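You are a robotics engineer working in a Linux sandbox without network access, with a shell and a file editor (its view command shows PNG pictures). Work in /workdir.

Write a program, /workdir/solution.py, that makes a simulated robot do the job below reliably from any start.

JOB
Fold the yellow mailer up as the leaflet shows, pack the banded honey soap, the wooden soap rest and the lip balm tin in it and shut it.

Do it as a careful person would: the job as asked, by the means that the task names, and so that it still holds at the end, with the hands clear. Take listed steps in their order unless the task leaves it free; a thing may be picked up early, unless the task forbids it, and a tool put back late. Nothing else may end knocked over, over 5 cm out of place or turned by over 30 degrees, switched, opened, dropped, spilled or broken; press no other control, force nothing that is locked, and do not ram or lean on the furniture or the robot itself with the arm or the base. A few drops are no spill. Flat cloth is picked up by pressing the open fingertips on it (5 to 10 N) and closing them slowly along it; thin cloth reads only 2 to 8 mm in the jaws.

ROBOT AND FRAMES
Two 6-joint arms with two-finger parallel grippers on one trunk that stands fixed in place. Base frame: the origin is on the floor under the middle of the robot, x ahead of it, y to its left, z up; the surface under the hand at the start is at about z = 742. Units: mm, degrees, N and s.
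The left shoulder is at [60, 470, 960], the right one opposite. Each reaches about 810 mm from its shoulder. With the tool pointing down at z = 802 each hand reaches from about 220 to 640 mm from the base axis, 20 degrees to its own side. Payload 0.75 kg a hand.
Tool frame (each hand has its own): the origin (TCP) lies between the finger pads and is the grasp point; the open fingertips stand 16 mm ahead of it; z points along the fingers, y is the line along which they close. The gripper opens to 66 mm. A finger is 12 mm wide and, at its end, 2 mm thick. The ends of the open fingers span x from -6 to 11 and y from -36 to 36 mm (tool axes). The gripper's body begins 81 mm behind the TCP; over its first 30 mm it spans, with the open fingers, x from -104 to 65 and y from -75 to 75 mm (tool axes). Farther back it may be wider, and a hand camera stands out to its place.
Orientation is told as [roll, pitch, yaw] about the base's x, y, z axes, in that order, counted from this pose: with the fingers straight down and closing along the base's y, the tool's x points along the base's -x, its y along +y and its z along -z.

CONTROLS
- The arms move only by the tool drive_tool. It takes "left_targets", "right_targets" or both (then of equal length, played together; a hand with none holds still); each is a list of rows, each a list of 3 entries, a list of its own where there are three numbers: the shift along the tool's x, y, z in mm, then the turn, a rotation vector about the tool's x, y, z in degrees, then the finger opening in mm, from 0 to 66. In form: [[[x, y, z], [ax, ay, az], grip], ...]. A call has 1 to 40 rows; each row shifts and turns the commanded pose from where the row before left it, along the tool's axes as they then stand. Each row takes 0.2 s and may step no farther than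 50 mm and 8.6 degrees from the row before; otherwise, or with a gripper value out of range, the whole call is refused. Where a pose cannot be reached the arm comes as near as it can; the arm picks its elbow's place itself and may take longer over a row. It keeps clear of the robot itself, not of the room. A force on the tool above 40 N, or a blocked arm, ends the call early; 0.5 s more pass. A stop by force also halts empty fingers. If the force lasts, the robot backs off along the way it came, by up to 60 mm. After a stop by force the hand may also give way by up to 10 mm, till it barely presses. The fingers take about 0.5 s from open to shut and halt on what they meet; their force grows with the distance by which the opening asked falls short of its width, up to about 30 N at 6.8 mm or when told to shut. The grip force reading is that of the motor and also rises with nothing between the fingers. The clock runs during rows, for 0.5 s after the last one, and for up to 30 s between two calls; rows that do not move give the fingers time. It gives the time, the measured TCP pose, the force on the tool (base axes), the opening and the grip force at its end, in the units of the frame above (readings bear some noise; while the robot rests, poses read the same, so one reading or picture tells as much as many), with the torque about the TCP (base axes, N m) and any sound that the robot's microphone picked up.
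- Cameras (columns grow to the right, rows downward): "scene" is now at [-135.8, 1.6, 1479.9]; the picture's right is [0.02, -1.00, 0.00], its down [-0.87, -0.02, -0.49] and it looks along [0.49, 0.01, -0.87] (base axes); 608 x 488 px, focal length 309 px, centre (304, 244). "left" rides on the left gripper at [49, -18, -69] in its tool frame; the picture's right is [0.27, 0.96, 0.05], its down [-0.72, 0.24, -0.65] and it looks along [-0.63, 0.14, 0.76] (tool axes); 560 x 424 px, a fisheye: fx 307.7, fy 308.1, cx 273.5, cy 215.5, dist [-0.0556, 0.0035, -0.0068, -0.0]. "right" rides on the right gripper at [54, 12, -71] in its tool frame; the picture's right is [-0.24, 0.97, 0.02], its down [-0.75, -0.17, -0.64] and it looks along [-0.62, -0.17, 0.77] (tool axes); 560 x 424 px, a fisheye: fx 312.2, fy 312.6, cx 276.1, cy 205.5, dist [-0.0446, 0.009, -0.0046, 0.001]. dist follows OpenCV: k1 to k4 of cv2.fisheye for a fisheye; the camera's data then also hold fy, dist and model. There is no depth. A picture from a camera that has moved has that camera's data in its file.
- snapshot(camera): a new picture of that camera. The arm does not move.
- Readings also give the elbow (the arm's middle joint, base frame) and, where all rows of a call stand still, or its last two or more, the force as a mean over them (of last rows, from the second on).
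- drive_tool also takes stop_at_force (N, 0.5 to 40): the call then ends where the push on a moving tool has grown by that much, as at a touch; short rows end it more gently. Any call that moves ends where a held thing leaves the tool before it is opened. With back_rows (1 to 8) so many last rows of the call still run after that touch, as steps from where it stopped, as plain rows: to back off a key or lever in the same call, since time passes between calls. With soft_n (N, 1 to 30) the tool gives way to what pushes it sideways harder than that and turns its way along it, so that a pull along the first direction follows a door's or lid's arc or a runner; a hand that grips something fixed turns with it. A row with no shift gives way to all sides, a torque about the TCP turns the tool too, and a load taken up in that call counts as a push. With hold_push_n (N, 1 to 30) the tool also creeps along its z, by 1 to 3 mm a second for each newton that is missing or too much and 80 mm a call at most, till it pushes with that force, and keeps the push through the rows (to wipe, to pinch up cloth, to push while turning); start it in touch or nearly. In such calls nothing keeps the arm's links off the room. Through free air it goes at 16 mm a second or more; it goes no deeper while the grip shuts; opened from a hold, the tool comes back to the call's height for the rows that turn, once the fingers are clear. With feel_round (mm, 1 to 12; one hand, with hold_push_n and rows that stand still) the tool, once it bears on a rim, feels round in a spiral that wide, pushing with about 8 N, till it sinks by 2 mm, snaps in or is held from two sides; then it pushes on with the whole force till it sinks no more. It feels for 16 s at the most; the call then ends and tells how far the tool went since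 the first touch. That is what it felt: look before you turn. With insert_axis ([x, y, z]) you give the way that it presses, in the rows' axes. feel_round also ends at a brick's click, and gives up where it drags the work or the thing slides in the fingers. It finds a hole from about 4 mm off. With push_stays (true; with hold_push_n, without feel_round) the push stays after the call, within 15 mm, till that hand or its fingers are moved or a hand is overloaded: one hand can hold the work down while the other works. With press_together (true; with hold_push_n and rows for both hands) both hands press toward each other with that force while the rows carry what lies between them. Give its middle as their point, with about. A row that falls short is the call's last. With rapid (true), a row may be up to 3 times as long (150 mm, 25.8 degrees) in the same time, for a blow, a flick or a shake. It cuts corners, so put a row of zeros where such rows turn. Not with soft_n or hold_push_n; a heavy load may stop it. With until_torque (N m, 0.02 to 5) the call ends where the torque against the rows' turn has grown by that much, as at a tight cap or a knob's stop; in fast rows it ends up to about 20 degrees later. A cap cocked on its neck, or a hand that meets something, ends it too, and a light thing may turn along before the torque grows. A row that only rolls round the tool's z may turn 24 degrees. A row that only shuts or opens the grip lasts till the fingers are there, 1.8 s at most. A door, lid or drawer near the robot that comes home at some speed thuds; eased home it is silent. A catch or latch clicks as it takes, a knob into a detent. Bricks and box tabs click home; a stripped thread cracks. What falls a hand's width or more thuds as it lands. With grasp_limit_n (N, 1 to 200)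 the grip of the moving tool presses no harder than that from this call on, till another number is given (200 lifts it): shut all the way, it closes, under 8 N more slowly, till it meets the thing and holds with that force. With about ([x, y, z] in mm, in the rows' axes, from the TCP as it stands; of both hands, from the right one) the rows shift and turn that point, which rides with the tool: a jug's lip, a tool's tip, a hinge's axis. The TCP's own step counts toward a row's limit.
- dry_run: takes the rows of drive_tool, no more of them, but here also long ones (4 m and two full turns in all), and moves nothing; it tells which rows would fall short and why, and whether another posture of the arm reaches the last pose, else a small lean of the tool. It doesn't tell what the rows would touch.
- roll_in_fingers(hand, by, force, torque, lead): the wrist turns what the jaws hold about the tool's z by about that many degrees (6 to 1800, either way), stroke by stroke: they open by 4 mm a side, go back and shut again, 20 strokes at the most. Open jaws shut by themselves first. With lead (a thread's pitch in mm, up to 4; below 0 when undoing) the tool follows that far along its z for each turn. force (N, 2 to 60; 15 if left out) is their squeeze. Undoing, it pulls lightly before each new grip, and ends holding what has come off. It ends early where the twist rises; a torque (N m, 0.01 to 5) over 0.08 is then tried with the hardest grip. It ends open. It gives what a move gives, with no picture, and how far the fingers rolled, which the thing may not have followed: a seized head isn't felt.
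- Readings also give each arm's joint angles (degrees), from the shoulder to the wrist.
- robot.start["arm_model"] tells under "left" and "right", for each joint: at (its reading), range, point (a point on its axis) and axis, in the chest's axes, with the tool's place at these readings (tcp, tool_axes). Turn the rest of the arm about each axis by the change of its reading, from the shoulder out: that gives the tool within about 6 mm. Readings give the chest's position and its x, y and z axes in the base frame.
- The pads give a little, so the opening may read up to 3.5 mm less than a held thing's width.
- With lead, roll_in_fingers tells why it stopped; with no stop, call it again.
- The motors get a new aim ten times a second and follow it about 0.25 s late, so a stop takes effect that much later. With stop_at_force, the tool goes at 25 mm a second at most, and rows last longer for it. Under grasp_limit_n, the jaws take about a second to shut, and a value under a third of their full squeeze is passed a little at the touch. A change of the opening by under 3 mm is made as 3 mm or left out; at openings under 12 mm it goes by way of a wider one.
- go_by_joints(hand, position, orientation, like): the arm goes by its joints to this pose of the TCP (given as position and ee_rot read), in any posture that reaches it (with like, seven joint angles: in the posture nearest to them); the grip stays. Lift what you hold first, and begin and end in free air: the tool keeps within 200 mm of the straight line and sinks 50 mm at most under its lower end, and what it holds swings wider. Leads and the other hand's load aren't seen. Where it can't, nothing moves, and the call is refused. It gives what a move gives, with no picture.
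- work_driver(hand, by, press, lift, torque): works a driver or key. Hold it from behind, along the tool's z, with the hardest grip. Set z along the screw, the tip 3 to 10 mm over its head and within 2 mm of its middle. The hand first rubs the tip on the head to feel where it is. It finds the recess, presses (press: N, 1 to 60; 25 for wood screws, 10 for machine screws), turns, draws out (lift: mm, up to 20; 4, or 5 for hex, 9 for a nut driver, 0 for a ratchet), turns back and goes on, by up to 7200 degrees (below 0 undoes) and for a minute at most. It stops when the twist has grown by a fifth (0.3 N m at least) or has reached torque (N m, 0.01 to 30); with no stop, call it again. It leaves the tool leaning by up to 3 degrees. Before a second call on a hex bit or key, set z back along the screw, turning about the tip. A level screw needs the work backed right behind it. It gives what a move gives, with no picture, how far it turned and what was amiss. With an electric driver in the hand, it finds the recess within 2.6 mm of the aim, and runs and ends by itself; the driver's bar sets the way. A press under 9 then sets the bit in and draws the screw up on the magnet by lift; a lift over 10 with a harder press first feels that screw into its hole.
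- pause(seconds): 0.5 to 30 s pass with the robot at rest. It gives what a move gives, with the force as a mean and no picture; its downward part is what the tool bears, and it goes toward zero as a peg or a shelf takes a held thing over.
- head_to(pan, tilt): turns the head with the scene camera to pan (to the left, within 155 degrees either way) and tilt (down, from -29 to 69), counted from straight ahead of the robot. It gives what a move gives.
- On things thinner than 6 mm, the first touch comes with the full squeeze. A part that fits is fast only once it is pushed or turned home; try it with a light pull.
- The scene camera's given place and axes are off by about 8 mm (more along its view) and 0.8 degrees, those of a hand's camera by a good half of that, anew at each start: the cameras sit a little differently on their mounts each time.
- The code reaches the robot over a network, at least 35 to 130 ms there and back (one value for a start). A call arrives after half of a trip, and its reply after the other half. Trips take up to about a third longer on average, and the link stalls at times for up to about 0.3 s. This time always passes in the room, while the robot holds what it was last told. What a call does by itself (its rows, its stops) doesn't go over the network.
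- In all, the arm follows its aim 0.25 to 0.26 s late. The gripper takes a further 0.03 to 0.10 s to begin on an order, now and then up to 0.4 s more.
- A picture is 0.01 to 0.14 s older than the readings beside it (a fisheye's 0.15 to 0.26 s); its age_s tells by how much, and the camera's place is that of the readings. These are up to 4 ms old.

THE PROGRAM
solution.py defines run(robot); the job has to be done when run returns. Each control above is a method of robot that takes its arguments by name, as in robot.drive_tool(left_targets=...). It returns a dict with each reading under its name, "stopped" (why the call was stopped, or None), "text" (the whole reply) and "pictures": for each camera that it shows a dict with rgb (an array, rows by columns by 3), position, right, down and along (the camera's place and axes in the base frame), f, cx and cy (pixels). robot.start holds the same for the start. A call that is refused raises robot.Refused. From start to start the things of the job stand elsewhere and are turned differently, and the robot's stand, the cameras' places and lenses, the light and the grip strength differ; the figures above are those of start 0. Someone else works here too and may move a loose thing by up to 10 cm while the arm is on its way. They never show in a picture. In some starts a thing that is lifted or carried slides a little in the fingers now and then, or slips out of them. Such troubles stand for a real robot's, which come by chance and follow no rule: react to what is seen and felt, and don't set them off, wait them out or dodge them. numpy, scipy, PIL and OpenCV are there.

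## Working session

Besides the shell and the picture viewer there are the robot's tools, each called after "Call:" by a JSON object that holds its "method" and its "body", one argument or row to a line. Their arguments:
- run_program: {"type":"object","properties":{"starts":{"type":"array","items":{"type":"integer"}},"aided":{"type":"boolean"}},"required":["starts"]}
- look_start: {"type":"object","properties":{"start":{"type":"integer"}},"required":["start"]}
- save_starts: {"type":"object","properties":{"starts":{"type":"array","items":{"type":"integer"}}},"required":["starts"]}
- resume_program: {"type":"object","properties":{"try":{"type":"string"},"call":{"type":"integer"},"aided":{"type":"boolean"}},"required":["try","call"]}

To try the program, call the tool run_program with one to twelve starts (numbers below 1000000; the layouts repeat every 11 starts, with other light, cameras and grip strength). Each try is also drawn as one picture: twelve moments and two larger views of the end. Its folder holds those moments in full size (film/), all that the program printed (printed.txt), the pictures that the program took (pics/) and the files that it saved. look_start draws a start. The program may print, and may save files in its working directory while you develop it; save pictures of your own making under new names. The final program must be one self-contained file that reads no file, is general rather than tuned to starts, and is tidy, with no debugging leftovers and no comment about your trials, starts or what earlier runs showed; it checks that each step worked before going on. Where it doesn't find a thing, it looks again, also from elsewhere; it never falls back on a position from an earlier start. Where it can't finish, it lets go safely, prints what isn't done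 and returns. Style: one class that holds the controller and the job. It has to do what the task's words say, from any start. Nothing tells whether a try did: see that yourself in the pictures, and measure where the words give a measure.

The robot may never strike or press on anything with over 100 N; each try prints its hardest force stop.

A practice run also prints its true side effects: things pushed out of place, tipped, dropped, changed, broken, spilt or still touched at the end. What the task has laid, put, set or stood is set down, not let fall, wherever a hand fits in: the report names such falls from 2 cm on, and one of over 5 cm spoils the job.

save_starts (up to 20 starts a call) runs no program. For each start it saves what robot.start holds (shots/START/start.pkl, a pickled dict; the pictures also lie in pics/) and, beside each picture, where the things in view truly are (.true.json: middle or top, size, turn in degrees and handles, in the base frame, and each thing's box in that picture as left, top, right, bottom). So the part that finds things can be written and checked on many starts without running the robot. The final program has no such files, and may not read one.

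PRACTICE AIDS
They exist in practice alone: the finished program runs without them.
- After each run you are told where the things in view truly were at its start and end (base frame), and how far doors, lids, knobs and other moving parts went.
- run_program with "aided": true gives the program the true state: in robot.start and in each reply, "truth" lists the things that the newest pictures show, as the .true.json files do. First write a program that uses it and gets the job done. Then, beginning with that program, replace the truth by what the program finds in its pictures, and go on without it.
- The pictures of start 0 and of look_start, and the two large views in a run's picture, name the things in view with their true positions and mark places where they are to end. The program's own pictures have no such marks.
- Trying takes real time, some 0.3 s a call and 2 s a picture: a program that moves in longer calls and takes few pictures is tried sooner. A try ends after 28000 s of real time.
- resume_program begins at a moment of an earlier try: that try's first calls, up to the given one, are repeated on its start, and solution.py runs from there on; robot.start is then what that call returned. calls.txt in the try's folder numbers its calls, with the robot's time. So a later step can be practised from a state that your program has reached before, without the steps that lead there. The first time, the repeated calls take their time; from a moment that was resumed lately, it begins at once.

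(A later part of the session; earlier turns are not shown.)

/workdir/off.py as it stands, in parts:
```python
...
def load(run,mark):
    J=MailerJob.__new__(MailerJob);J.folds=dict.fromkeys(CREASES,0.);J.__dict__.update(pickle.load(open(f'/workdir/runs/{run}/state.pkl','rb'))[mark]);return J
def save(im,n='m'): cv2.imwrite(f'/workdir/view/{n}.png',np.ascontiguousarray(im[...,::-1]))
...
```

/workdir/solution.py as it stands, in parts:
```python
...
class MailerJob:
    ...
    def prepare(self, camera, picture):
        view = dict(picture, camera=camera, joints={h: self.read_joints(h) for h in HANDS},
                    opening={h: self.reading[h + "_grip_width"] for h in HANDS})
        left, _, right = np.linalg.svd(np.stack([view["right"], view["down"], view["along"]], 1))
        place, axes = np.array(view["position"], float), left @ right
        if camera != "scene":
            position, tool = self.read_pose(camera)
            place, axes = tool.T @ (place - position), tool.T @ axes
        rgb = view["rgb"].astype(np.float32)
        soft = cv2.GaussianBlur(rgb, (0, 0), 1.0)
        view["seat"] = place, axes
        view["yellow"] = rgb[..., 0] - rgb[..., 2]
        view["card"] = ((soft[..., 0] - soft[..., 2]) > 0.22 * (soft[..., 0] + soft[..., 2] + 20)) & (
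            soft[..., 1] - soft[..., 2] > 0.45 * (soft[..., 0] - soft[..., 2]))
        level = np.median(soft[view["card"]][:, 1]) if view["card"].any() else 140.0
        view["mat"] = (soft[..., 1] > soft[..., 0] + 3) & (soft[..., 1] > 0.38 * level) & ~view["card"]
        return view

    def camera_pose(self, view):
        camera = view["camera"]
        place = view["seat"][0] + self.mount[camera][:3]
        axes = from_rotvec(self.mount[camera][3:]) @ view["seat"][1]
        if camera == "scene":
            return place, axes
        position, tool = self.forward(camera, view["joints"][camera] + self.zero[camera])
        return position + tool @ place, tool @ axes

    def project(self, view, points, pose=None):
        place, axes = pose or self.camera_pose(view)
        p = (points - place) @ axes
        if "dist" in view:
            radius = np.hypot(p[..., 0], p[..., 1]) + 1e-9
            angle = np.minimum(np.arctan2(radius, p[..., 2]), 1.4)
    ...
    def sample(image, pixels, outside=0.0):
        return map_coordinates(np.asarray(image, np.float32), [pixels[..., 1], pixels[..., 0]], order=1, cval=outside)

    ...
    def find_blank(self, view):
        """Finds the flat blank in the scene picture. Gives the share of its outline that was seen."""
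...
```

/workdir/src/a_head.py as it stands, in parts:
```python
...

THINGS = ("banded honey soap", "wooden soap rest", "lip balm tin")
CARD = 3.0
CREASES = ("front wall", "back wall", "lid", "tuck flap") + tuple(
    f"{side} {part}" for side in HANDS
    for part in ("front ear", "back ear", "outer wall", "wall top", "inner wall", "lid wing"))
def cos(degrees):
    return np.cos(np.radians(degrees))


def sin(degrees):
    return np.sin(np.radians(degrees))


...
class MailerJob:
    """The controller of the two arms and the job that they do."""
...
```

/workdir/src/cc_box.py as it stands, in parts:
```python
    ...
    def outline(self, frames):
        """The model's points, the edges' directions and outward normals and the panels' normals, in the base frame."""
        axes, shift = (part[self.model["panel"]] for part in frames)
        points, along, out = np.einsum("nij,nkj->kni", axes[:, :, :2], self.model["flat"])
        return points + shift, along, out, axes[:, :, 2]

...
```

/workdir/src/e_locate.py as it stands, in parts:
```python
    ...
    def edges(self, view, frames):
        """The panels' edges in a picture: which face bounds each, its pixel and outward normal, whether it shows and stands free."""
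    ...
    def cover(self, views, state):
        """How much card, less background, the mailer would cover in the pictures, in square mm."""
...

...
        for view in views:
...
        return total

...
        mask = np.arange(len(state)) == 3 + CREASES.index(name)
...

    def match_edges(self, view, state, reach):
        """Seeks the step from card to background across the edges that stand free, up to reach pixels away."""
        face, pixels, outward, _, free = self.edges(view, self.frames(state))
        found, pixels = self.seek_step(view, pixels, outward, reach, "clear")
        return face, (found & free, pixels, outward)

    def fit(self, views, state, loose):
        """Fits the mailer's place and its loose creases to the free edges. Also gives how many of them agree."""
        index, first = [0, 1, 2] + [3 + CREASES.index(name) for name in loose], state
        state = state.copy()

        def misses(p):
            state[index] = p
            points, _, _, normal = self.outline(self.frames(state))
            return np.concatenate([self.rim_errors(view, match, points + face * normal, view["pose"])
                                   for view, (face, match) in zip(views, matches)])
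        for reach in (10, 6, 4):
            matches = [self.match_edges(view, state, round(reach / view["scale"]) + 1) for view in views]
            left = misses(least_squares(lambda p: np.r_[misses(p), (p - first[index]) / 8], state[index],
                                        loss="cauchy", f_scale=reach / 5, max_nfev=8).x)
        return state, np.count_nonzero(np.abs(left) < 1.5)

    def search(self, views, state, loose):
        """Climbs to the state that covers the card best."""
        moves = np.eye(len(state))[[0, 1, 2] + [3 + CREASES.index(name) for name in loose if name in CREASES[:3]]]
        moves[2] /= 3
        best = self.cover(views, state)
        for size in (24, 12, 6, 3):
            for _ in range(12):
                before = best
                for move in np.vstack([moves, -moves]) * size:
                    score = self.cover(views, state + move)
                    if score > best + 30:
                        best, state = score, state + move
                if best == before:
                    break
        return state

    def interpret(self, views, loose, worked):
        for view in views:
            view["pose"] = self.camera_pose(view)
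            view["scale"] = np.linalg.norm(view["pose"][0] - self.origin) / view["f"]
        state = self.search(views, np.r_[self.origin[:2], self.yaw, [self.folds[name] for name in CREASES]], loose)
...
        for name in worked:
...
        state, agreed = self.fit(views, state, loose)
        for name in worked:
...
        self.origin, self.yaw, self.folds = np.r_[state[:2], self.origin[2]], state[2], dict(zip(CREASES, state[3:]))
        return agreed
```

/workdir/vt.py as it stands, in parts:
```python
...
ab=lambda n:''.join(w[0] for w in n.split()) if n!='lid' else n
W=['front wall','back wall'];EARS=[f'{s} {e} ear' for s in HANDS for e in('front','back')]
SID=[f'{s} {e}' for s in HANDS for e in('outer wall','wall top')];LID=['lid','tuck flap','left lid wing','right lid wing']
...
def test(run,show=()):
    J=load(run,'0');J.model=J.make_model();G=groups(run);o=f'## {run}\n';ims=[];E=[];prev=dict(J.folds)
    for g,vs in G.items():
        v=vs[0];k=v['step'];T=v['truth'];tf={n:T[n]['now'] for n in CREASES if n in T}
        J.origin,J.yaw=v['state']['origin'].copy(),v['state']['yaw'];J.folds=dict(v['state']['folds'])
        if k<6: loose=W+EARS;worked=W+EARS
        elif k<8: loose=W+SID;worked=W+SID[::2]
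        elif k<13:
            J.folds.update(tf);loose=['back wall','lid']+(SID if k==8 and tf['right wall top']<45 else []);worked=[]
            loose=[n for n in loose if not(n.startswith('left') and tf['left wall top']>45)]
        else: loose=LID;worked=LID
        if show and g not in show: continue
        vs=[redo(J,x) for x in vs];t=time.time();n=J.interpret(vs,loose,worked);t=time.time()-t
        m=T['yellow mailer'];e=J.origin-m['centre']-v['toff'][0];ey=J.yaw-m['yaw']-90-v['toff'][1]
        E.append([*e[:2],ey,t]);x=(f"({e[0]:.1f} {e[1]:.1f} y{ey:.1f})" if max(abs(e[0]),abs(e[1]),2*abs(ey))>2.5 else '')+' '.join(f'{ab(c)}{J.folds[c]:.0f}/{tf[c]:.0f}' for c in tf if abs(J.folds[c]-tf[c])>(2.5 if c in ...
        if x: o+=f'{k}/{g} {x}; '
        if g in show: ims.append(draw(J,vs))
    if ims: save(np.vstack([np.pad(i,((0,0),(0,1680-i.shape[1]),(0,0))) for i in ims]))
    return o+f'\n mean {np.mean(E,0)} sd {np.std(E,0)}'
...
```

View /workdir/view/m.png

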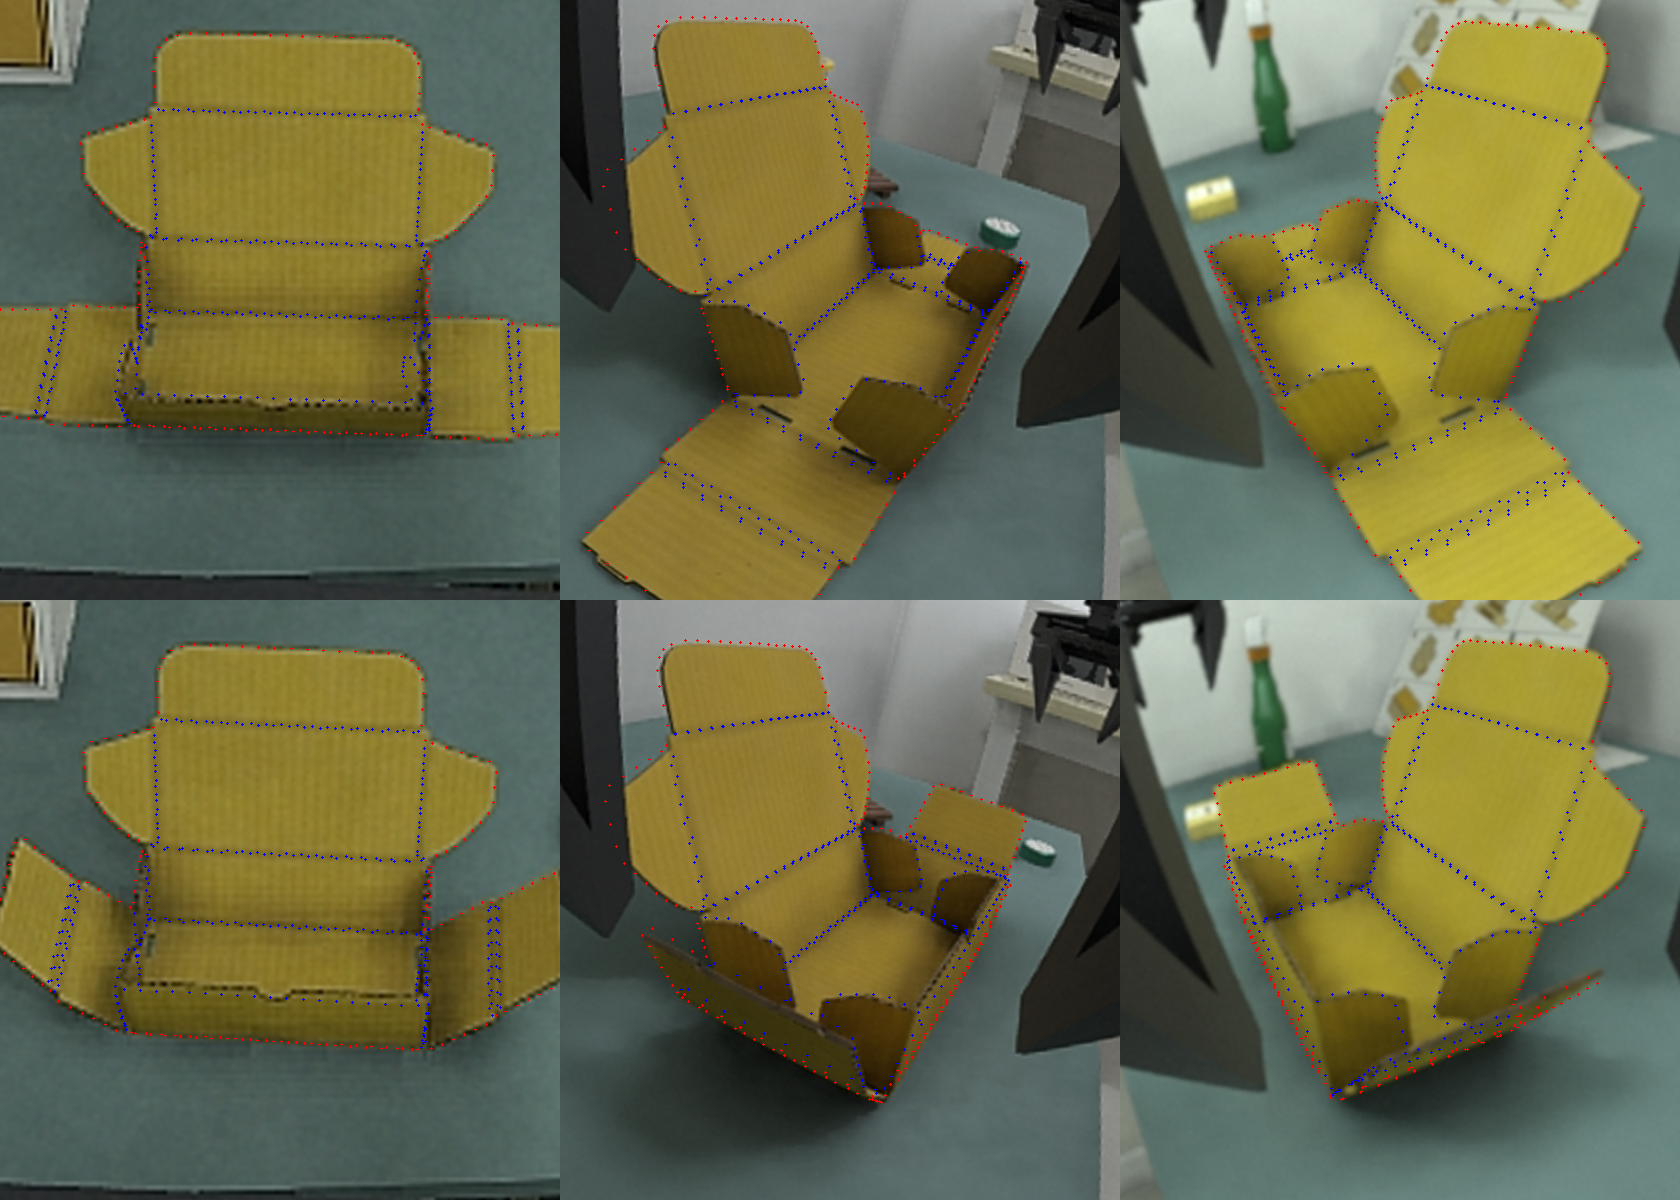

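```bash
cd /workdir && python3 - <<'E'
s=open('src/e_locate.py').read()
i=s.index('    def likeness');j=s.index('    def match_edges')
s=s[:i]+'''    def on_lines(self, views, state):
        """How well the panels' edges lie on the dull lines of the cut card and on changes of shade, in mm of edge."""
        frames, total = self.frames(state), 0.0
        points = self.outline(frames)[0]
        for view in views:
            _, _, outward, shows, _ = self.edges(view, frames)
            pixels, step = self.project(view, points[shows], view["pose"]), outward[shows] * (1 + 2 / view["scale"])
            inner, middle, outer = (self.sample(view["shade"], pixels + k * step) for k in (-1, 0, 1))
            contrast = (inner + outer) / 2 - middle + 0.3 * np.abs(inner - outer)
            total += self.model["length"][shows] @ (np.tanh(np.maximum(contrast, 0) / 0.4) - 0.2)
        return total

    def scan(self, views, state, name, angles, weight):
        """The state with this crease at the best of these angles."""
        mask = np.arange(len(state)) == 3 + CREASES.index(name)
        return max((np.where(mask, angle, state) for angle in angles),
                   key=lambda s: self.on_lines(views, s) + (weight and weight * self.cover(views, s)))

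'''+s[j:]
i=s.index('        for _ in range(2):\n            state, agreed');j=s.index('        self.origin, self.yaw, self.folds = np.r_[state')
s=s[:i]+'''        state = self.fit(views, state, loose)[0]
        for name in worked:
            state = self.scan(views, state, name, np.r_[state[3 + CREASES.index(name)], -60 if "ear" in name else 0:121:6], 0.1)
        state, agreed = self.fit(views, state, loose)
        for name in worked:
            if state[3 + CREASES.index(name)] > 70 and name != "back wall":
                state = self.scan(views, state, name, np.r_[66:100:1.0] if "wall" in name else np.r_[66:120:2.0], 0)
'''+s[j:]
open('src/e_locate.py','w').write(s)
s=open('src/d_see.py').read()
s=s.replace('np.log(cv2.GaussianBlur(rgb[..., 0] + rgb[..., 1], (0, 0), 0.7) + 20)','np.log(np.maximum(cv2.GaussianBlur(rgb[..., 0] + view["yellow"], (0, 0), 0.6), 0) + 20)')
open('src/d_see.py','w').write(s)
s=open('vt.py').read()
s=s.replace('''o+=f"{k}/{g} n{n} {t:.0f}s {e[0]:.1f} {e[1]:.1f} y{ey:.1f} "+' '.join(f'{ab(c)}{J.folds[c]:.0f}/{tf[c]:.0f}' for c in tf if abs(J.folds[c]-tf[c])>(1.5 if c in W else 4))+(f" TILT{m['tilt']}" if m['tilt'] else '')+'; \'''',
'''E.append([*e[:2],ey,t]);x=(f"({e[0]:.1f} {e[1]:.1f} y{ey:.1f})" if max(abs(e[0]),abs(e[1]),2*abs(ey))>2.5 else '')+' '.join(f'{ab(c)}{J.folds[c]:.0f}/{tf[c]:.0f}' for c in tf if abs(J.folds[c]-tf[c])>(2.5 if c in W else 6))+(f' n{n}' if n<100*len(vs) else '')
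        if x: o+=f'{k}/{g} {x}; \'''').replace("ims=[];","ims=[];E=[];").replace("    return o\n","    return o+f'\\n mean {np.mean(E,0)} sd {np.std(E,0)}'\n").replace('Pool(4)','Pool(2)')
open('vt.py','w').write(s)
E
OMP_NUM_THREADS=1 python3 vt.py 059_start1 059_start3 059_start9
```

```text
## 059_start1
1/76 rbe-6/0; 1/86 fw80/83; 3/105 (1.5 3.0 y0.1)lbe116/-0; 5/134 rfe52/94; 6/149 fw77/80; 6/161 fw82/93 lwt8/0; 7/166 rwt-10/2; 7/178 fw79/93 low65/43 lwt-39/11; 8/191 bw78/91; 
 mean [0.1 0.6 0.3 1. ] sd [0.8 1.  0.3 0.4]
## 059_start3
0/73 fw60/57; 1/87 fw82/88; 2/92 fw82/88; 2/101 fw85/88; 3/106 fw72/75; 3/115 fw72/75; 4/120 rbe82/91; 4/129 fw72/75; 5/144 fw71/74; 6/150 fw77/80; 6/162 fw79/90; 7/167 fw76/79 rwt-1/6; 7/179 fw80/90; 15/314 llw68/102 rlw90/102; 15/322 tf59/52 rlw88/102; 15/343 llw88/102 rlw90/102; 
 mean [0.2 1.1 0.5 0.8] sd [0.4 0.6 0.3 0.4]
## 059_start9

 mean [ 0.4  0.5 -0.2  1.1] sd [0.4 1.  0.3 0.2]
```

```bash
cd /workdir && python3 - <<'E'
s=open('src/e_locate.py').read()
s=s.replace('''            total += self.model["length"][shows] @ (np.tanh(np.maximum(contrast, 0) / 0.4) - 0.2)''','''            within = self.sample(view["card"], pixels - 1.5 * step) * self.sample(view["card"], pixels + 1.5 * step)
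            total += self.model["length"][shows] @ (within * (np.tanh(np.maximum(contrast, 0) / 0.3) - 0.2))''')
s=s.replace("How well the panels' edges lie on","How well the edges within the outline lie on")
s=s.replace('''> 70 and name != "back wall":''','''> 70 and ("ear" in name or name == "front wall"):''')
open('src/e_locate.py','w').write(s)
E
OMP_NUM_THREADS=1 python3 vt.py 059_start1 059_start3 059_start9
```

```text
## 059_start1
1/76 rbe66/0; 3/105 (1.6 3.1 y0.1)lfe-1/-28 lbe66/-0; 4/120 rbe114/91; 5/134 rbe102/91; 5/143 fw84/75; 6/161 lwt7/0; 7/166 rwt-10/2; 7/178 low65/43 lwt-39/11; 8/191 bw78/91; 
 mean [0.1 0.6 0.3 1.2] sd [0.8 1.  0.3 0.5]
## 059_start3
0/73 fw60/57; 3/106 fw71/75; 3/115 fw72/75; 4/120 rbe76/91; 4/129 fw86/75 rfe66/94; 5/135 fw71/74 rbe76/91; 5/144 fw85/74 lfe88/95 rfe66/94; 6/150 fw87/80; 7/167 fw87/79 rwt0/6; 13/293 llw112/102; 14/298 llw111/102; 14/309 llw111/102; 15/314 llw67/102 rlw110/102; 15/322 tf59/52; 15/343 llw113/102 rlw90/102; 
 mean [0.2 1.1 0.5 0.9] sd [0.4 0.6 0.3 0.5]
## 059_start9
3/108 lfe6/-36; 4/123 fw88/81 rfe118/92 rbe98/92; 
 mean [ 0.4  0.5 -0.2  1.4] sd [0.4 0.9 0.3 0.3]
```

```bash
cd /workdir && python3 - <<'E'
s=open('src/e_locate.py').read()
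i=s.index('    def interpret')
s=s[:i]+'''    def interpret(self, views, worked):
        """Takes the mailer's place and folds from pictures. The creases that were worked on may stand at any angle."""
        for view in views:
            view["pose"] = self.camera_pose(view)
            view["scale"] = np.linalg.norm(view["pose"][0] - self.origin) / view["f"]
        loose = [name for name in CREASES if name in self.loose or name in worked]
        state = self.search(views, np.r_[self.origin[:2], self.yaw, [self.folds[name] for name in CREASES]], loose)
        state = self.fit(views, state, [name for name in loose if name in CREASES[:3]])[0]
        for name in worked:
            state = self.scan(views, state, name, np.r_[state[3 + CREASES.index(name)], -60 if "ear" in name else 0:115:6], 0.1)
        state, agreed = self.fit(views, state, loose)
        if "front wall" in loose and state[3] > 82:
            state = self.scan(views, state, "front wall", np.arange(81, 97), 0)
        self.origin, self.yaw, self.folds = np.r_[state[:2], self.origin[2]], state[2], dict(zip(CREASES, state[3:]))
        return agreed

'''
s=s.replace("Also gives how many of them agree.","Also gives the share of them that agree.").replace("return state, np.count_nonzero(np.abs(left) < 1.5)","return state, np.count_nonzero(np.abs(left) < 2) / max(sum(free for _, free, _ in matches), 1)")
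s=s.replace("for view, (face, match) in","for view, (face, _, match) in").replace("return face, (found & free","return face, free.sum(), (found & free")
open('src/e_locate.py','w').write(s)
s=open('vt.py').read()
i=s.index("        if k<6: loose");j=s.index("        if show and g not in")
s=s[:i]+'''        last=g==max(x for x in G if G[x][0]['step']==k) and len(vs)==3
        worked={0:W,1:W[:1]+EARS[::2],2:['right back ear'],3:['right front ear'],4:['left back ear'],5:['left front ear'],6:['right outer wall'],7:['left outer wall'],13:['left lid wing'],14:['right lid wing'],15:LID[:2]}.get(k,[]) if last or k==15 else []
        J.loose=W if k<6 else W+SID if k<8 else [] if k<13 else LID[:2]
        if k==8: J.folds.update(tf)
'''+s[j:]
s=s.replace("J.interpret(vs,loose,worked)","J.interpret(vs,worked)").replace("f' n{n}' if n<100*len(vs)","f' n{n:.2f}' if n<.7")
open('vt.py','w').write(s)
E
OMP_NUM_THREADS=1 python3 vt.py 059_start1 059_start3 059_start9
```

```text
## 059_start1
2/100 rbe98/91; 3/105 (1.6 3.1 y0.1)lfe-34/-28; 3/115 rfe108/94; 6/161 lwt7/0; 7/166 rwt-9/2 n0.69; 8/191  n0.49; 
 mean [0.  0.6 0.3 0.4] sd [0.8 0.9 0.3 0.2]
## 059_start3
0/48 fw3/0; 0/73 fw60/57; 1/77 fw60/57; 2/101 rbe98/91; 3/115 rfe100/94; 4/120 fw78/75; 5/135 fw77/74; 5/144 fw85/74 lfe-19/95; 7/167 rwt-0/6; 8/197  n0.68; 13/293 llw112/102; 15/322 tf45/52; 
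 mean [0.2 1.1 0.5 0.3] sd [0.4 0.5 0.3 0.2]
## 059_start9
3/108 (1.0 2.5 y-0.9)fw77/74; 3/118 rfe85/92; 4/123 fw88/81; 
 mean [ 0.4  0.4 -0.2  0.4] sd [0.5 1.1 0.3 0.2]
```

Call:
{"method": "save_starts", "body": {
  "starts": [20,21,22,23,24,25,26,27,28,29,30,31,32,33,34,35,36,37,38,39]
}}

```text
shots/20: start.pkl, pics/000_scene.true.json, pics/000_right.true.json, pics/000_left.true.json
shots/21: start.pkl, pics/000_scene.true.json, pics/000_right.true.json, pics/000_left.true.json
shots/22: start.pkl, pics/000_scene.true.json, pics/000_right.true.json, pics/000_left.true.json
shots/23: start.pkl, pics/000_scene.true.json, pics/000_right.true.json, pics/000_left.true.json
shots/24: start.pkl, pics/000_scene.true.json, pics/000_right.true.json, pics/000_left.true.json
shots/25: start.pkl, pics/000_scene.true.json, pics/000_right.true.json, pics/000_left.true.json
shots/26: start.pkl, pics/000_scene.true.json, pics/000_right.true.json, pics/000_left.true.json
shots/27: start.pkl, pics/000_scene.true.json, pics/000_right.true.json, pics/000_left.true.json
shots/28: start.pkl, pics/000_scene.true.json, pics/000_right.true.json, pics/000_left.true.json
shots/29: start.pkl, pics/000_scene.true.json, pics/000_right.true.json, pics/000_left.true.json
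shots/30: start.pkl, pics/000_scene.true.json, pics/000_right.true.json, pics/000_left.true.json
shots/31: start.pkl, pics/000_scene.true.json, pics/000_right.true.json, pics/000_left.true.json
shots/32: start.pkl, pics/000_scene.true.json, pics/000_right.true.json, pics/000_left.true.json
shots/33: start.pkl, pics/000_scene.true.json, pics/000_right.true.json, pics/000_left.true.json
shots/34: start.pkl, pics/000_scene.true.json, pics/000_right.true.json, pics/000_left.true.json
shots/35: start.pkl, pics/000_scene.true.json, pics/000_right.true.json, pics/000_left.true.json
shots/36: start.pkl, pics/000_scene.true.json, pics/000_right.true.json, pics/000_left.true.json
shots/37: start.pkl, pics/000_scene.true.json, pics/000_right.true.json, pics/000_left.true.json
shots/38: start.pkl, pics/000_scene.true.json, pics/000_right.true.json, pics/000_left.true.json
shots/39: start.pkl, pics/000_scene.true.json, pics/000_right.true.json, pics/000_left.true.json
```

```bash
cd /workdir && sed -i 's/if "front wall" in loose and state\[3\] > 82/if "front wall" in worked and state[3] > 82/' src/e_locate.py && cat > it.py <<'E'
from off import *
import json
def shot(s):
    st=pickle.load(open(f'shots/{s}/start.pkl','rb'));T={}
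    for f in glob.glob(f'shots/{s}/**/*.true.json',recursive=True):
        d=json.load(open(f))
        for t in (d if isinstance(d,list) else d['things']): T[t['name']]=t
    J=MailerJob(type('R',(),dict(start=st)));J.origin[2]=T['yellow mailer']['centre'][2]-1.5
    return J,J.prepare('scene',st['pictures']['scene']),T
E
cat > t.py <<'E'
from it import *
ims=[];S={n:[] for n in THINGS}
for s in range(40):
    J,v,T=shot(s);r=[]
    for n in THINGS:
        t=T[n];S[n].append(list(t['size'])+[t.get('tilt',0),t['centre'][2]-J.origin[2]]);g=np.arange(70,-70,-1.4);x,y=np.meshgrid(g,g,indexing='ij')
        px=J.project(v,np.stack([x,y,0*x+9],-1)+t['centre']).astype(np.float32);r.append(cv2.remap(v['rgb'],px,None,cv2.INTER_CUBIC))
    ims.append(np.hstack(r))
for n in S: print(n,np.min(S[n],0),np.max(S[n],0))
save(np.vstack([np.hstack(ims[k:k+5]) for k in range(0,40,5)]))
E
python3 t.py
```

```text
banded honey soap [69.  49.  20.   0.  10.5] [79.  55.  23.   0.  11.5]
wooden soap rest [78.  51.  16.   0.   7.5] [90.  59.  18.   0.   9.5]
lip balm tin [44.  44.  17.   0.   8.5] [51.  51.  19.   0.   9.5]
```

View /workdir/view/m.png

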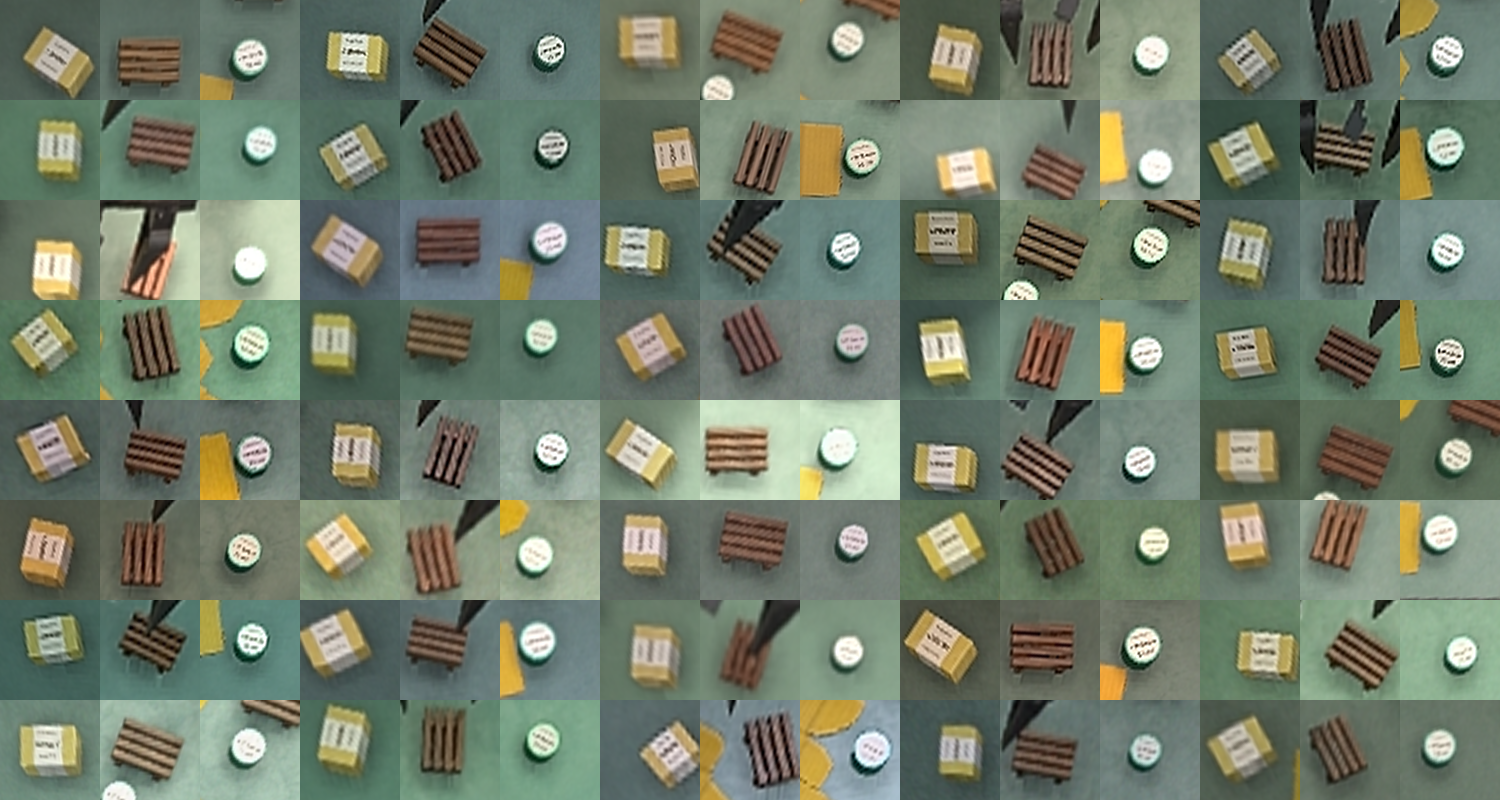

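```bash
cd /workdir && python3 - <<'E'
s=open('src/d_see.py').read()
i=s.index('        rgb = view["rgb"].astype');j=s.index('    def camera_pose')
s=s[:i]+'''        view["seat"] = place, axes
        view["colour"] = colour = self.balanced(view)
        red, green, blue = cv2.split(cv2.GaussianBlur(colour, (0, 0), 1.0))
        view["yellow"] = colour[..., 0] - colour[..., 2]
        view["card"] = (red - blue > 0.22 * (red + blue + 20)) & (green - blue > 0.4 * (red - blue))
        view["mat"] = (green > 1.12 * red) & (green > 0.45 * MAT[1]) & ~view["card"]
        view["clear"] = view["mat"] | ((green > 0.8 * MAT[1]) & ~view["card"])
        view["shade"] = np.log(np.maximum(cv2.GaussianBlur(colour[..., 0] + view["yellow"], (0, 0), 0.6), 0) + 20)
        return view

    def balanced(self, view):
        """The picture with the camera's brightness and colour cast taken out, going by the table's mat."""
        x, y = np.meshgrid(np.arange(220, 620, 8.0), np.arange(-420, 560, 8.0))
        pixels = self.project(view, np.stack([x, y, np.full_like(x, self.origin[2])], -1))
        table = cv2.remap(view["rgb"], pixels.astype(np.float32), None, cv2.INTER_LINEAR).reshape(-1, 3).astype(float)
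        table = table[(table[:, 2] > 0.62 * table[:, :2].max(1)) & (table[:, 1] > 25)]
        if len(table) < 50:
            return view["rgb"].astype(np.float32)
        mat = np.median(table[table[:, 1] >= 0.62 * np.percentile(table[:, 1], 80)], 0)
        return (view["rgb"] * (MAT / np.maximum(mat, 1))).astype(np.float32)

'''+s[j:]
open('src/d_see.py','w').write(s)
s=open('src/a_head.py').read()
s=s.replace('THINGS = ("banded honey soap", "wooden soap rest", "lip balm tin")\n','''# The usual length, width and height of the things to pack, and the mat's colour.
SOAP, REST, TIN = "banded honey soap", "wooden soap rest", "lip balm tin"
THINGS = {SOAP: (74.0, 52.0, 21.5), REST: (84.0, 55.0, 17.0), TIN: (47.5, 47.5, 18.0)}
MAT = np.array([85.0, 112.0, 100.0])

''')
open('src/a_head.py','w').write(s)
open('src/ee_things.py','w').write('''    # ------------------------------------------------------------------ finding the things

    @staticmethod
    def looks(name, cell, yaw, scale):
        """How a thing stands out from the mat from above, in red, blue and brightness, and the area that counts."""
        length, width, _ = np.array(THINGS[name]) * scale
        x, y = np.mgrid[-60:60.1:cell, -60:60.1:cell]
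        along, across = np.abs(x * cos(yaw) + y * sin(yaw)), np.abs(y * cos(yaw) - x * sin(yaw))
        outside = np.hypot(x, y) - 0.47 * width if name == TIN else np.maximum(along - length / 2, across - width / 2)
        white, honey, wood = (0.25, 0.1, 0.3), (0.35, -0.5, 0.17), (0.5, 0.0, -0.35)
        tint = np.where((along < 0.26 * length)[..., None], white, honey) if name == SOAP else white if name == TIN else wood
        picture, area = np.clip(0.5 - outside / (cell + 2), 0, 1)[..., None] * tint, outside < 10
        picture = (picture - picture[area].mean(0)) * area[..., None]
        return picture / np.linalg.norm(picture), area.astype(float)

    def match_thing(self, name, view, low, high, cell, yaws, scales):
        """The best match for a thing between two corners on the table."""
        x, y = np.mgrid[low[0]:high[0]:cell, low[1]:high[1]:cell]
        pixels = self.project(view, np.stack([x, y, np.full_like(x, self.origin[2] + THINGS[name][2])], -1))
        red, green, blue = cv2.split(np.log(8 + cv2.GaussianBlur(cv2.remap(
            view["colour"], pixels.astype(np.float32), None, cv2.INTER_LINEAR, borderValue=MAT.tolist()), (0, 0), 1.5 / cell)))
        layers = [np.clip(red - green, -0.4, 0.5), np.maximum(blue - green, -0.9), np.maximum(green, 3.8) / 2]
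        best = dict(score=-1.0)
        for yaw in yaws:
            for scale in scales:
                picture, area = self.looks(name, cell, yaw, scale)
                spread = cv2.filter2D(sum(layer ** 2 for layer in layers), -1, area) - sum(
                    cv2.filter2D(layer, -1, area) ** 2 for layer in layers) / area.sum()
                scores = sum(cv2.filter2D(layer, -1, picture[..., k]) for k, layer in enumerate(layers)) / np.sqrt(spread + 0.002 * area.sum())
                spot = np.unravel_index(scores.argmax(), scores.shape)
                if scores[spot] > best["score"]:
                    best = dict(name=name, score=scores[spot], place=np.array([x[spot], y[spot]]), yaw=yaw, size=np.array(THINGS[name]) * scale)
        return best

''')
E
cat > t.py <<'E'
from it import *
from multiprocessing import Pool
def f(s):
    J,v,T=shot(s);o=f'{s}:'
    for n in THINGS:
        t=T[n];a=((170,-620),(720,680),4.,[0] if n==TIN else range(0,180,15),[1]);b=J.match_thing(n,v,*a)
        w=dict(v,colour=v['colour'].copy());c=J.project(v,np.array(t['centre'],float));cv2.circle(w['colour'],tuple(c.astype(int).tolist()),24,MAT.tolist(),-1);b2=J.match_thing(n,w,*a)
        e=np.linalg.norm(b['place']-t['centre'][:2]);ey=(b['yaw']-t['yaw']+90)%180-90
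        o+=f" {100*b['score']:.0f}/{100*b2['score']:.0f}"+(f"!{b['place']}" if e>40 else f'y{ey:.0f}' if abs(ey)>14 and n!=TIN else '')
    J.size=np.array([200.,108,57]);sh=J.find_blank(v);m=T['yellow mailer']
    return o+f" b{100*sh:.0f}"+('!!' if np.linalg.norm(J.origin-m['centre'])>40 or abs(J.yaw-m['yaw']-90)>4 else '')
print(' | '.join(Pool(2).map(f,range(40))))
E
export OMP_NUM_THREADS=1; time python3 t.py
```

```text
0: 70/45 56/43 82/44 b82 | 1: 71/39 61/53 66/47 b98 | 2: 70/33 74/49 84/51 b77 | 3: 71/38 58/47 74/50 b100 | 4: 75/40 67/48 82/41 b96 | 5: 77/48 73/49 85/54 b82 | 6: 78/55 82/55 72/43 b79 | 7: 74/34 67/59 66/50 b73 | 8: 78/46 77/67 74/47 b100 | 9: 72/54 45/45![170. 592.] 75/50 b97 | 10: 69/39 65/65![170. 444.] 67/52 b100 | 11: 70/56 76/50 78/38 b82 | 12: 65/34 50/44 76/50 b91 | 13: 64/37 46/46 78/52 b77 | 14: 70/35 65/47 76/54 b100 | 15: 76/39 62/48 78/50 b93 | 16: 75/41 58/48 85/48 b84 | 17: 79/48 75/53 76/49 b79 | 18: 66/44 73/49 71/49 b73 | 19: 78/40 82/47 72/44 b100 | 20: 72/50 69/47 73/48 b95 | 21: 71/33 69/60 66/47 b100 | 22: 66/45 71/42 59/37 b80 | 23: 71/51 61/61![170.  92.] 73/47 b97 | 24: 64/39 70/52 89/58 b77 | 25: 72/34 62/56 71/51 b99 | 26: 78/37 73/58 78/43 b92 | 27: 75/39 65/44 77/51 b83 | 28: 76/48 79/50 85/52 b80 | 29: 70/41 70/53 74/50 b77 | 30: 80/44 70/44 83/54 b100 | 31: 72/56 64/51 81/47 b96 | 32: 71/36 80/54 81/47 b100 | 33: 66/41 57/56 73/43 b89 | 34: 70/43 64/49 74/45 b97 | 35: 73/36 57/53 78/58 b77 | 36: 72/34 72/51 75/71 b100 | 37: 75/43 54/53 67/41 b94 | 38: 79/44 60/45 72/49 b84 | 39: 75/42 67/45 83/45 b95
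real	0m20.402s
user	0m39.275s
sys	0m0.384s
```

```bash
cd /workdir && python3 - <<'E'
s=open('src/ee_things.py').read()
i=s.index('        red, green, blue = cv2.split')
s=s[:i]+'''        red, green, blue = cv2.split(np.log(8 + cv2.GaussianBlur(cv2.remap(
            view["colour"], pixels.astype(np.float32), None, cv2.INTER_LINEAR, borderValue=MAT.tolist()), (0, 0), 0.6 + 1.4 / cell)))
        layers = [np.clip(red - green, -0.4, 0.5), np.maximum(blue - green, -0.9), np.maximum(green, 3.8) / 2]
        own = {SOAP: (blue - green < -0.25) | (green > 5), REST: (red - green > 0.08) & (blue - green > -0.5),
               TIN: (green > 4.85) & (blue - green > -0.2)}[name].astype(np.float32)
        best = dict(score=-1.0)
        for yaw in yaws:
            for scale in scales:
                picture, area = self.looks(name, cell, yaw, scale)
                spread = cv2.filter2D(sum(layer ** 2 for layer in layers), -1, area) - sum(
                    cv2.filter2D(layer, -1, area) ** 2 for layer in layers) / area.sum()
                scores = sum(cv2.filter2D(layer, -1, picture[..., k]) for k, layer in enumerate(layers)) / np.sqrt(spread + 0.002 * area.sum())
                scores *= np.minimum(cv2.filter2D(own, -1, area) / (0.25 * area.sum()), 1)
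                spot = np.unravel_index(scores.argmax(), scores.shape)
                if scores[spot] > best["score"]:
                    best = dict(name=name, score=scores[spot], place=np.array([x[spot], y[spot]]), yaw=yaw, size=np.array(THINGS[name]) * scale)
        return best

'''
s=s.replace("outside < 10","outside < 7 + 3 * cell").replace("-60:60.1:cell, -60:60.1:cell","-64:64.1:cell, -64:64.1:cell")
open('src/ee_things.py','w').write(s)
E
export OMP_NUM_THREADS=1; sed -i 's/(170,-620)/(210,-620)/; s/    J.size=np.array.*//; s/    return o+f" b.*/    return o/' t.py; time python3 t.py; python3 vt.py 059_start1 059_start3 059_start9
```

```text
0: 73/47 73/17 82/42 | 1: 77/43 76/4 72/47 | 2: 74/34 83/0 82/48 | 3: 74/35 1/0 76/52 | 4: 80/34 83/2 82/44 | 5: 81/35 83/1 86/42 | 6: 79/44 91/8 77/40 | 7: 79/32 82/2 55/47 | 8: 79/36 74/20 70/50 | 9: 75/39 14/7 69/46 | 10: 73/32 41/6 63/36 | 11: 72/46 86/5 75/34 | 12: 72/35 18/-0 81/43 | 13: 74/35 75/3 82/52 | 14: 76/37 66/0 76/51 | 15: 78/35 85/28 78/41 | 16: 79/34 72/26 85/39 | 17: 80/38 78/4 74/45 | 18: 71/40 86/16 55/37 | 19: 81/31 91/46 75/42 | 20: 76/47 82/3 62/40 | 21: 78/37 11/11![ 210. -176.] 70/36 | 22: 66/37 53/0 54/22 | 23: 76/47 71/2 78/42 | 24: 67/44 82/6 87/56 | 25: 77/37 83/1 72/51 | 26: 80/33 85/5 73/40 | 27: 78/40 80/9 79/50 | 28: 78/37 89/6 87/42 | 29: 75/38 84/9 58/47 | 30: 84/33 81/0 83/52 | 31: 74/45 27/2 67/48 | 32: 74/34 82/36 83/43 | 33: 68/34 82/2 74/40 | 34: 76/38 86/7 75/43 | 35: 77/36 16/0 78/38 | 36: 75/31 87/8 74/48 | 37: 79/33 29/4 66/39 | 38: 83/34 29/0 71/44 | 39: 76/35 -0/-0![ 210. -620.] 81/42
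## 059_start1
2/100 rbe98/91; 3/105 (1.6 3.1 y0.1)lfe-34/-28; 3/115 rfe108/94; 6/149 fw112/80; 6/161 fw86/93; 7/166 rwt-7/2 n0.69; 7/178 fw141/93; 8/191  n0.48; 
 mean [0.  0.6 0.3 0.3] sd [0.8 0.9 0.3 0.2]
## 059_start3
0/73 fw60/57; 1/77 fw60/57; 2/92 fw90/88; 2/101 fw91/88 rbe99/91; 3/115 rfe100/94; 4/120 fw78/75; 5/135 fw77/74; 5/144 fw130/74 lfe-18/95; 6/162 fw83/90; 7/179 fw148/90; 13/293 llw111/102; 
 mean [0.2 1.1 0.4 0.3] sd [0.4 0.5 0.3 0.2]
## 059_start9
2/94 fw91/88; 3/108 fw77/74; 3/118 rfe86/92; 
 mean [ 0.4  0.3 -0.2  0.4] sd [0.5 1.  0.3 0.2]
real	0m16.993s
user	0m32.838s
sys	0m0.233s
```

```bash
cd /workdir && python3 - <<'E'
s=open('src/ee_things.py').read()
s=s.replace('''        own = {SOAP''','''        grey = np.log(8 + np.median(view["colour"][np.abs(view["colour"][..., 1] - 38) < 25], 0))
        own = {SOAP''').replace("(red - green > 0.08)","(red - green > grey[0] - grey[1] + 0.1)")
open('src/ee_things.py','w').write(s)
s=open('src/e_locate.py').read()
s=s.replace("for name in loose if name in CREASES[:3]]]",'for name in loose if name in ("back wall", "lid")]]')
s=s.replace('''np.r_[state[3 + CREASES.index(name)], -60 if "ear" in name else 0:115:6], 0.1)''','''np.arange(-60 if "ear" in name else 0, 92 if "wall" in name else 112, 5), 0.1)''')
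open('src/e_locate.py','w').write(s)
s=open('vt.py').read()
s=s.replace("        if k==8: J.folds","""        for c in worked: J.folds[c]={0:58,1:85 if 'wall' in c else -30,6:45,7:45,13:102,14:102,15:J.folds[c]}.get(k,92)
        if k in(3,5): J.folds[W[0]]=75
        if k in(6,7): J.folds[W[0]]=88 if last else 80;worked=worked+W[:1]*last
        if k==8: J.folds""")
open('vt.py','w').write(s)
E
export OMP_NUM_THREADS=1; python3 t.py | tr '|' '\n' | awk '{printf "%s%s ",$1,$3}'; echo; python3 vt.py 059_start1 059_start3 059_start9
```

```text
0:73/23 1:76/26 2:83/5 3:65/4 4:83/18 5:83/1 6:91/10 7:87/7 8:86/39 9:53/13 10:67/20 11:86/14 12:64/29 13:75/4 14:77/0 15:85/14 16:72/26 17:87/24 18:86/20 19:91/46 20:82/12 21:85/21 22:85/11 23:80/12 24:82/16 25:83/6 26:85/10 27:80/19 28:89/19 29:84/9 30:81/4 31:74/14 32:82/42 33:82/8 34:86/17 35:76/3 36:87/5 37:79/9 38:71/24 39:57/7 
## 059_start1
2/100 rbe98/91; 3/105 (1.6 3.1 y0.1)lfe-34/-28; 3/115 rfe108/94; 6/161 lwt7/0; 7/166 rwt-7/2 n0.69; 8/191  n0.48; 
 mean [0.1 0.6 0.3 0.3] sd [0.8 0.9 0.3 0.2]
## 059_start3
0/73 fw60/57; 1/77 fw60/57; 2/92 fw90/88; 2/101 fw91/88 rbe99/91; 3/115 rfe100/94; 4/120 fw78/75; 5/135 fw77/74; 13/293 llw111/102; 
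 mean [0.3 1.1 0.4 0.3] sd [0.4 0.5 0.3 0.2]
## 059_start9
2/94 fw91/88; 3/108 fw77/74; 3/118 rfe86/92; 
 mean [ 0.4  0.3 -0.2  0.3] sd [0.5 1.  0.3 0.2]
```

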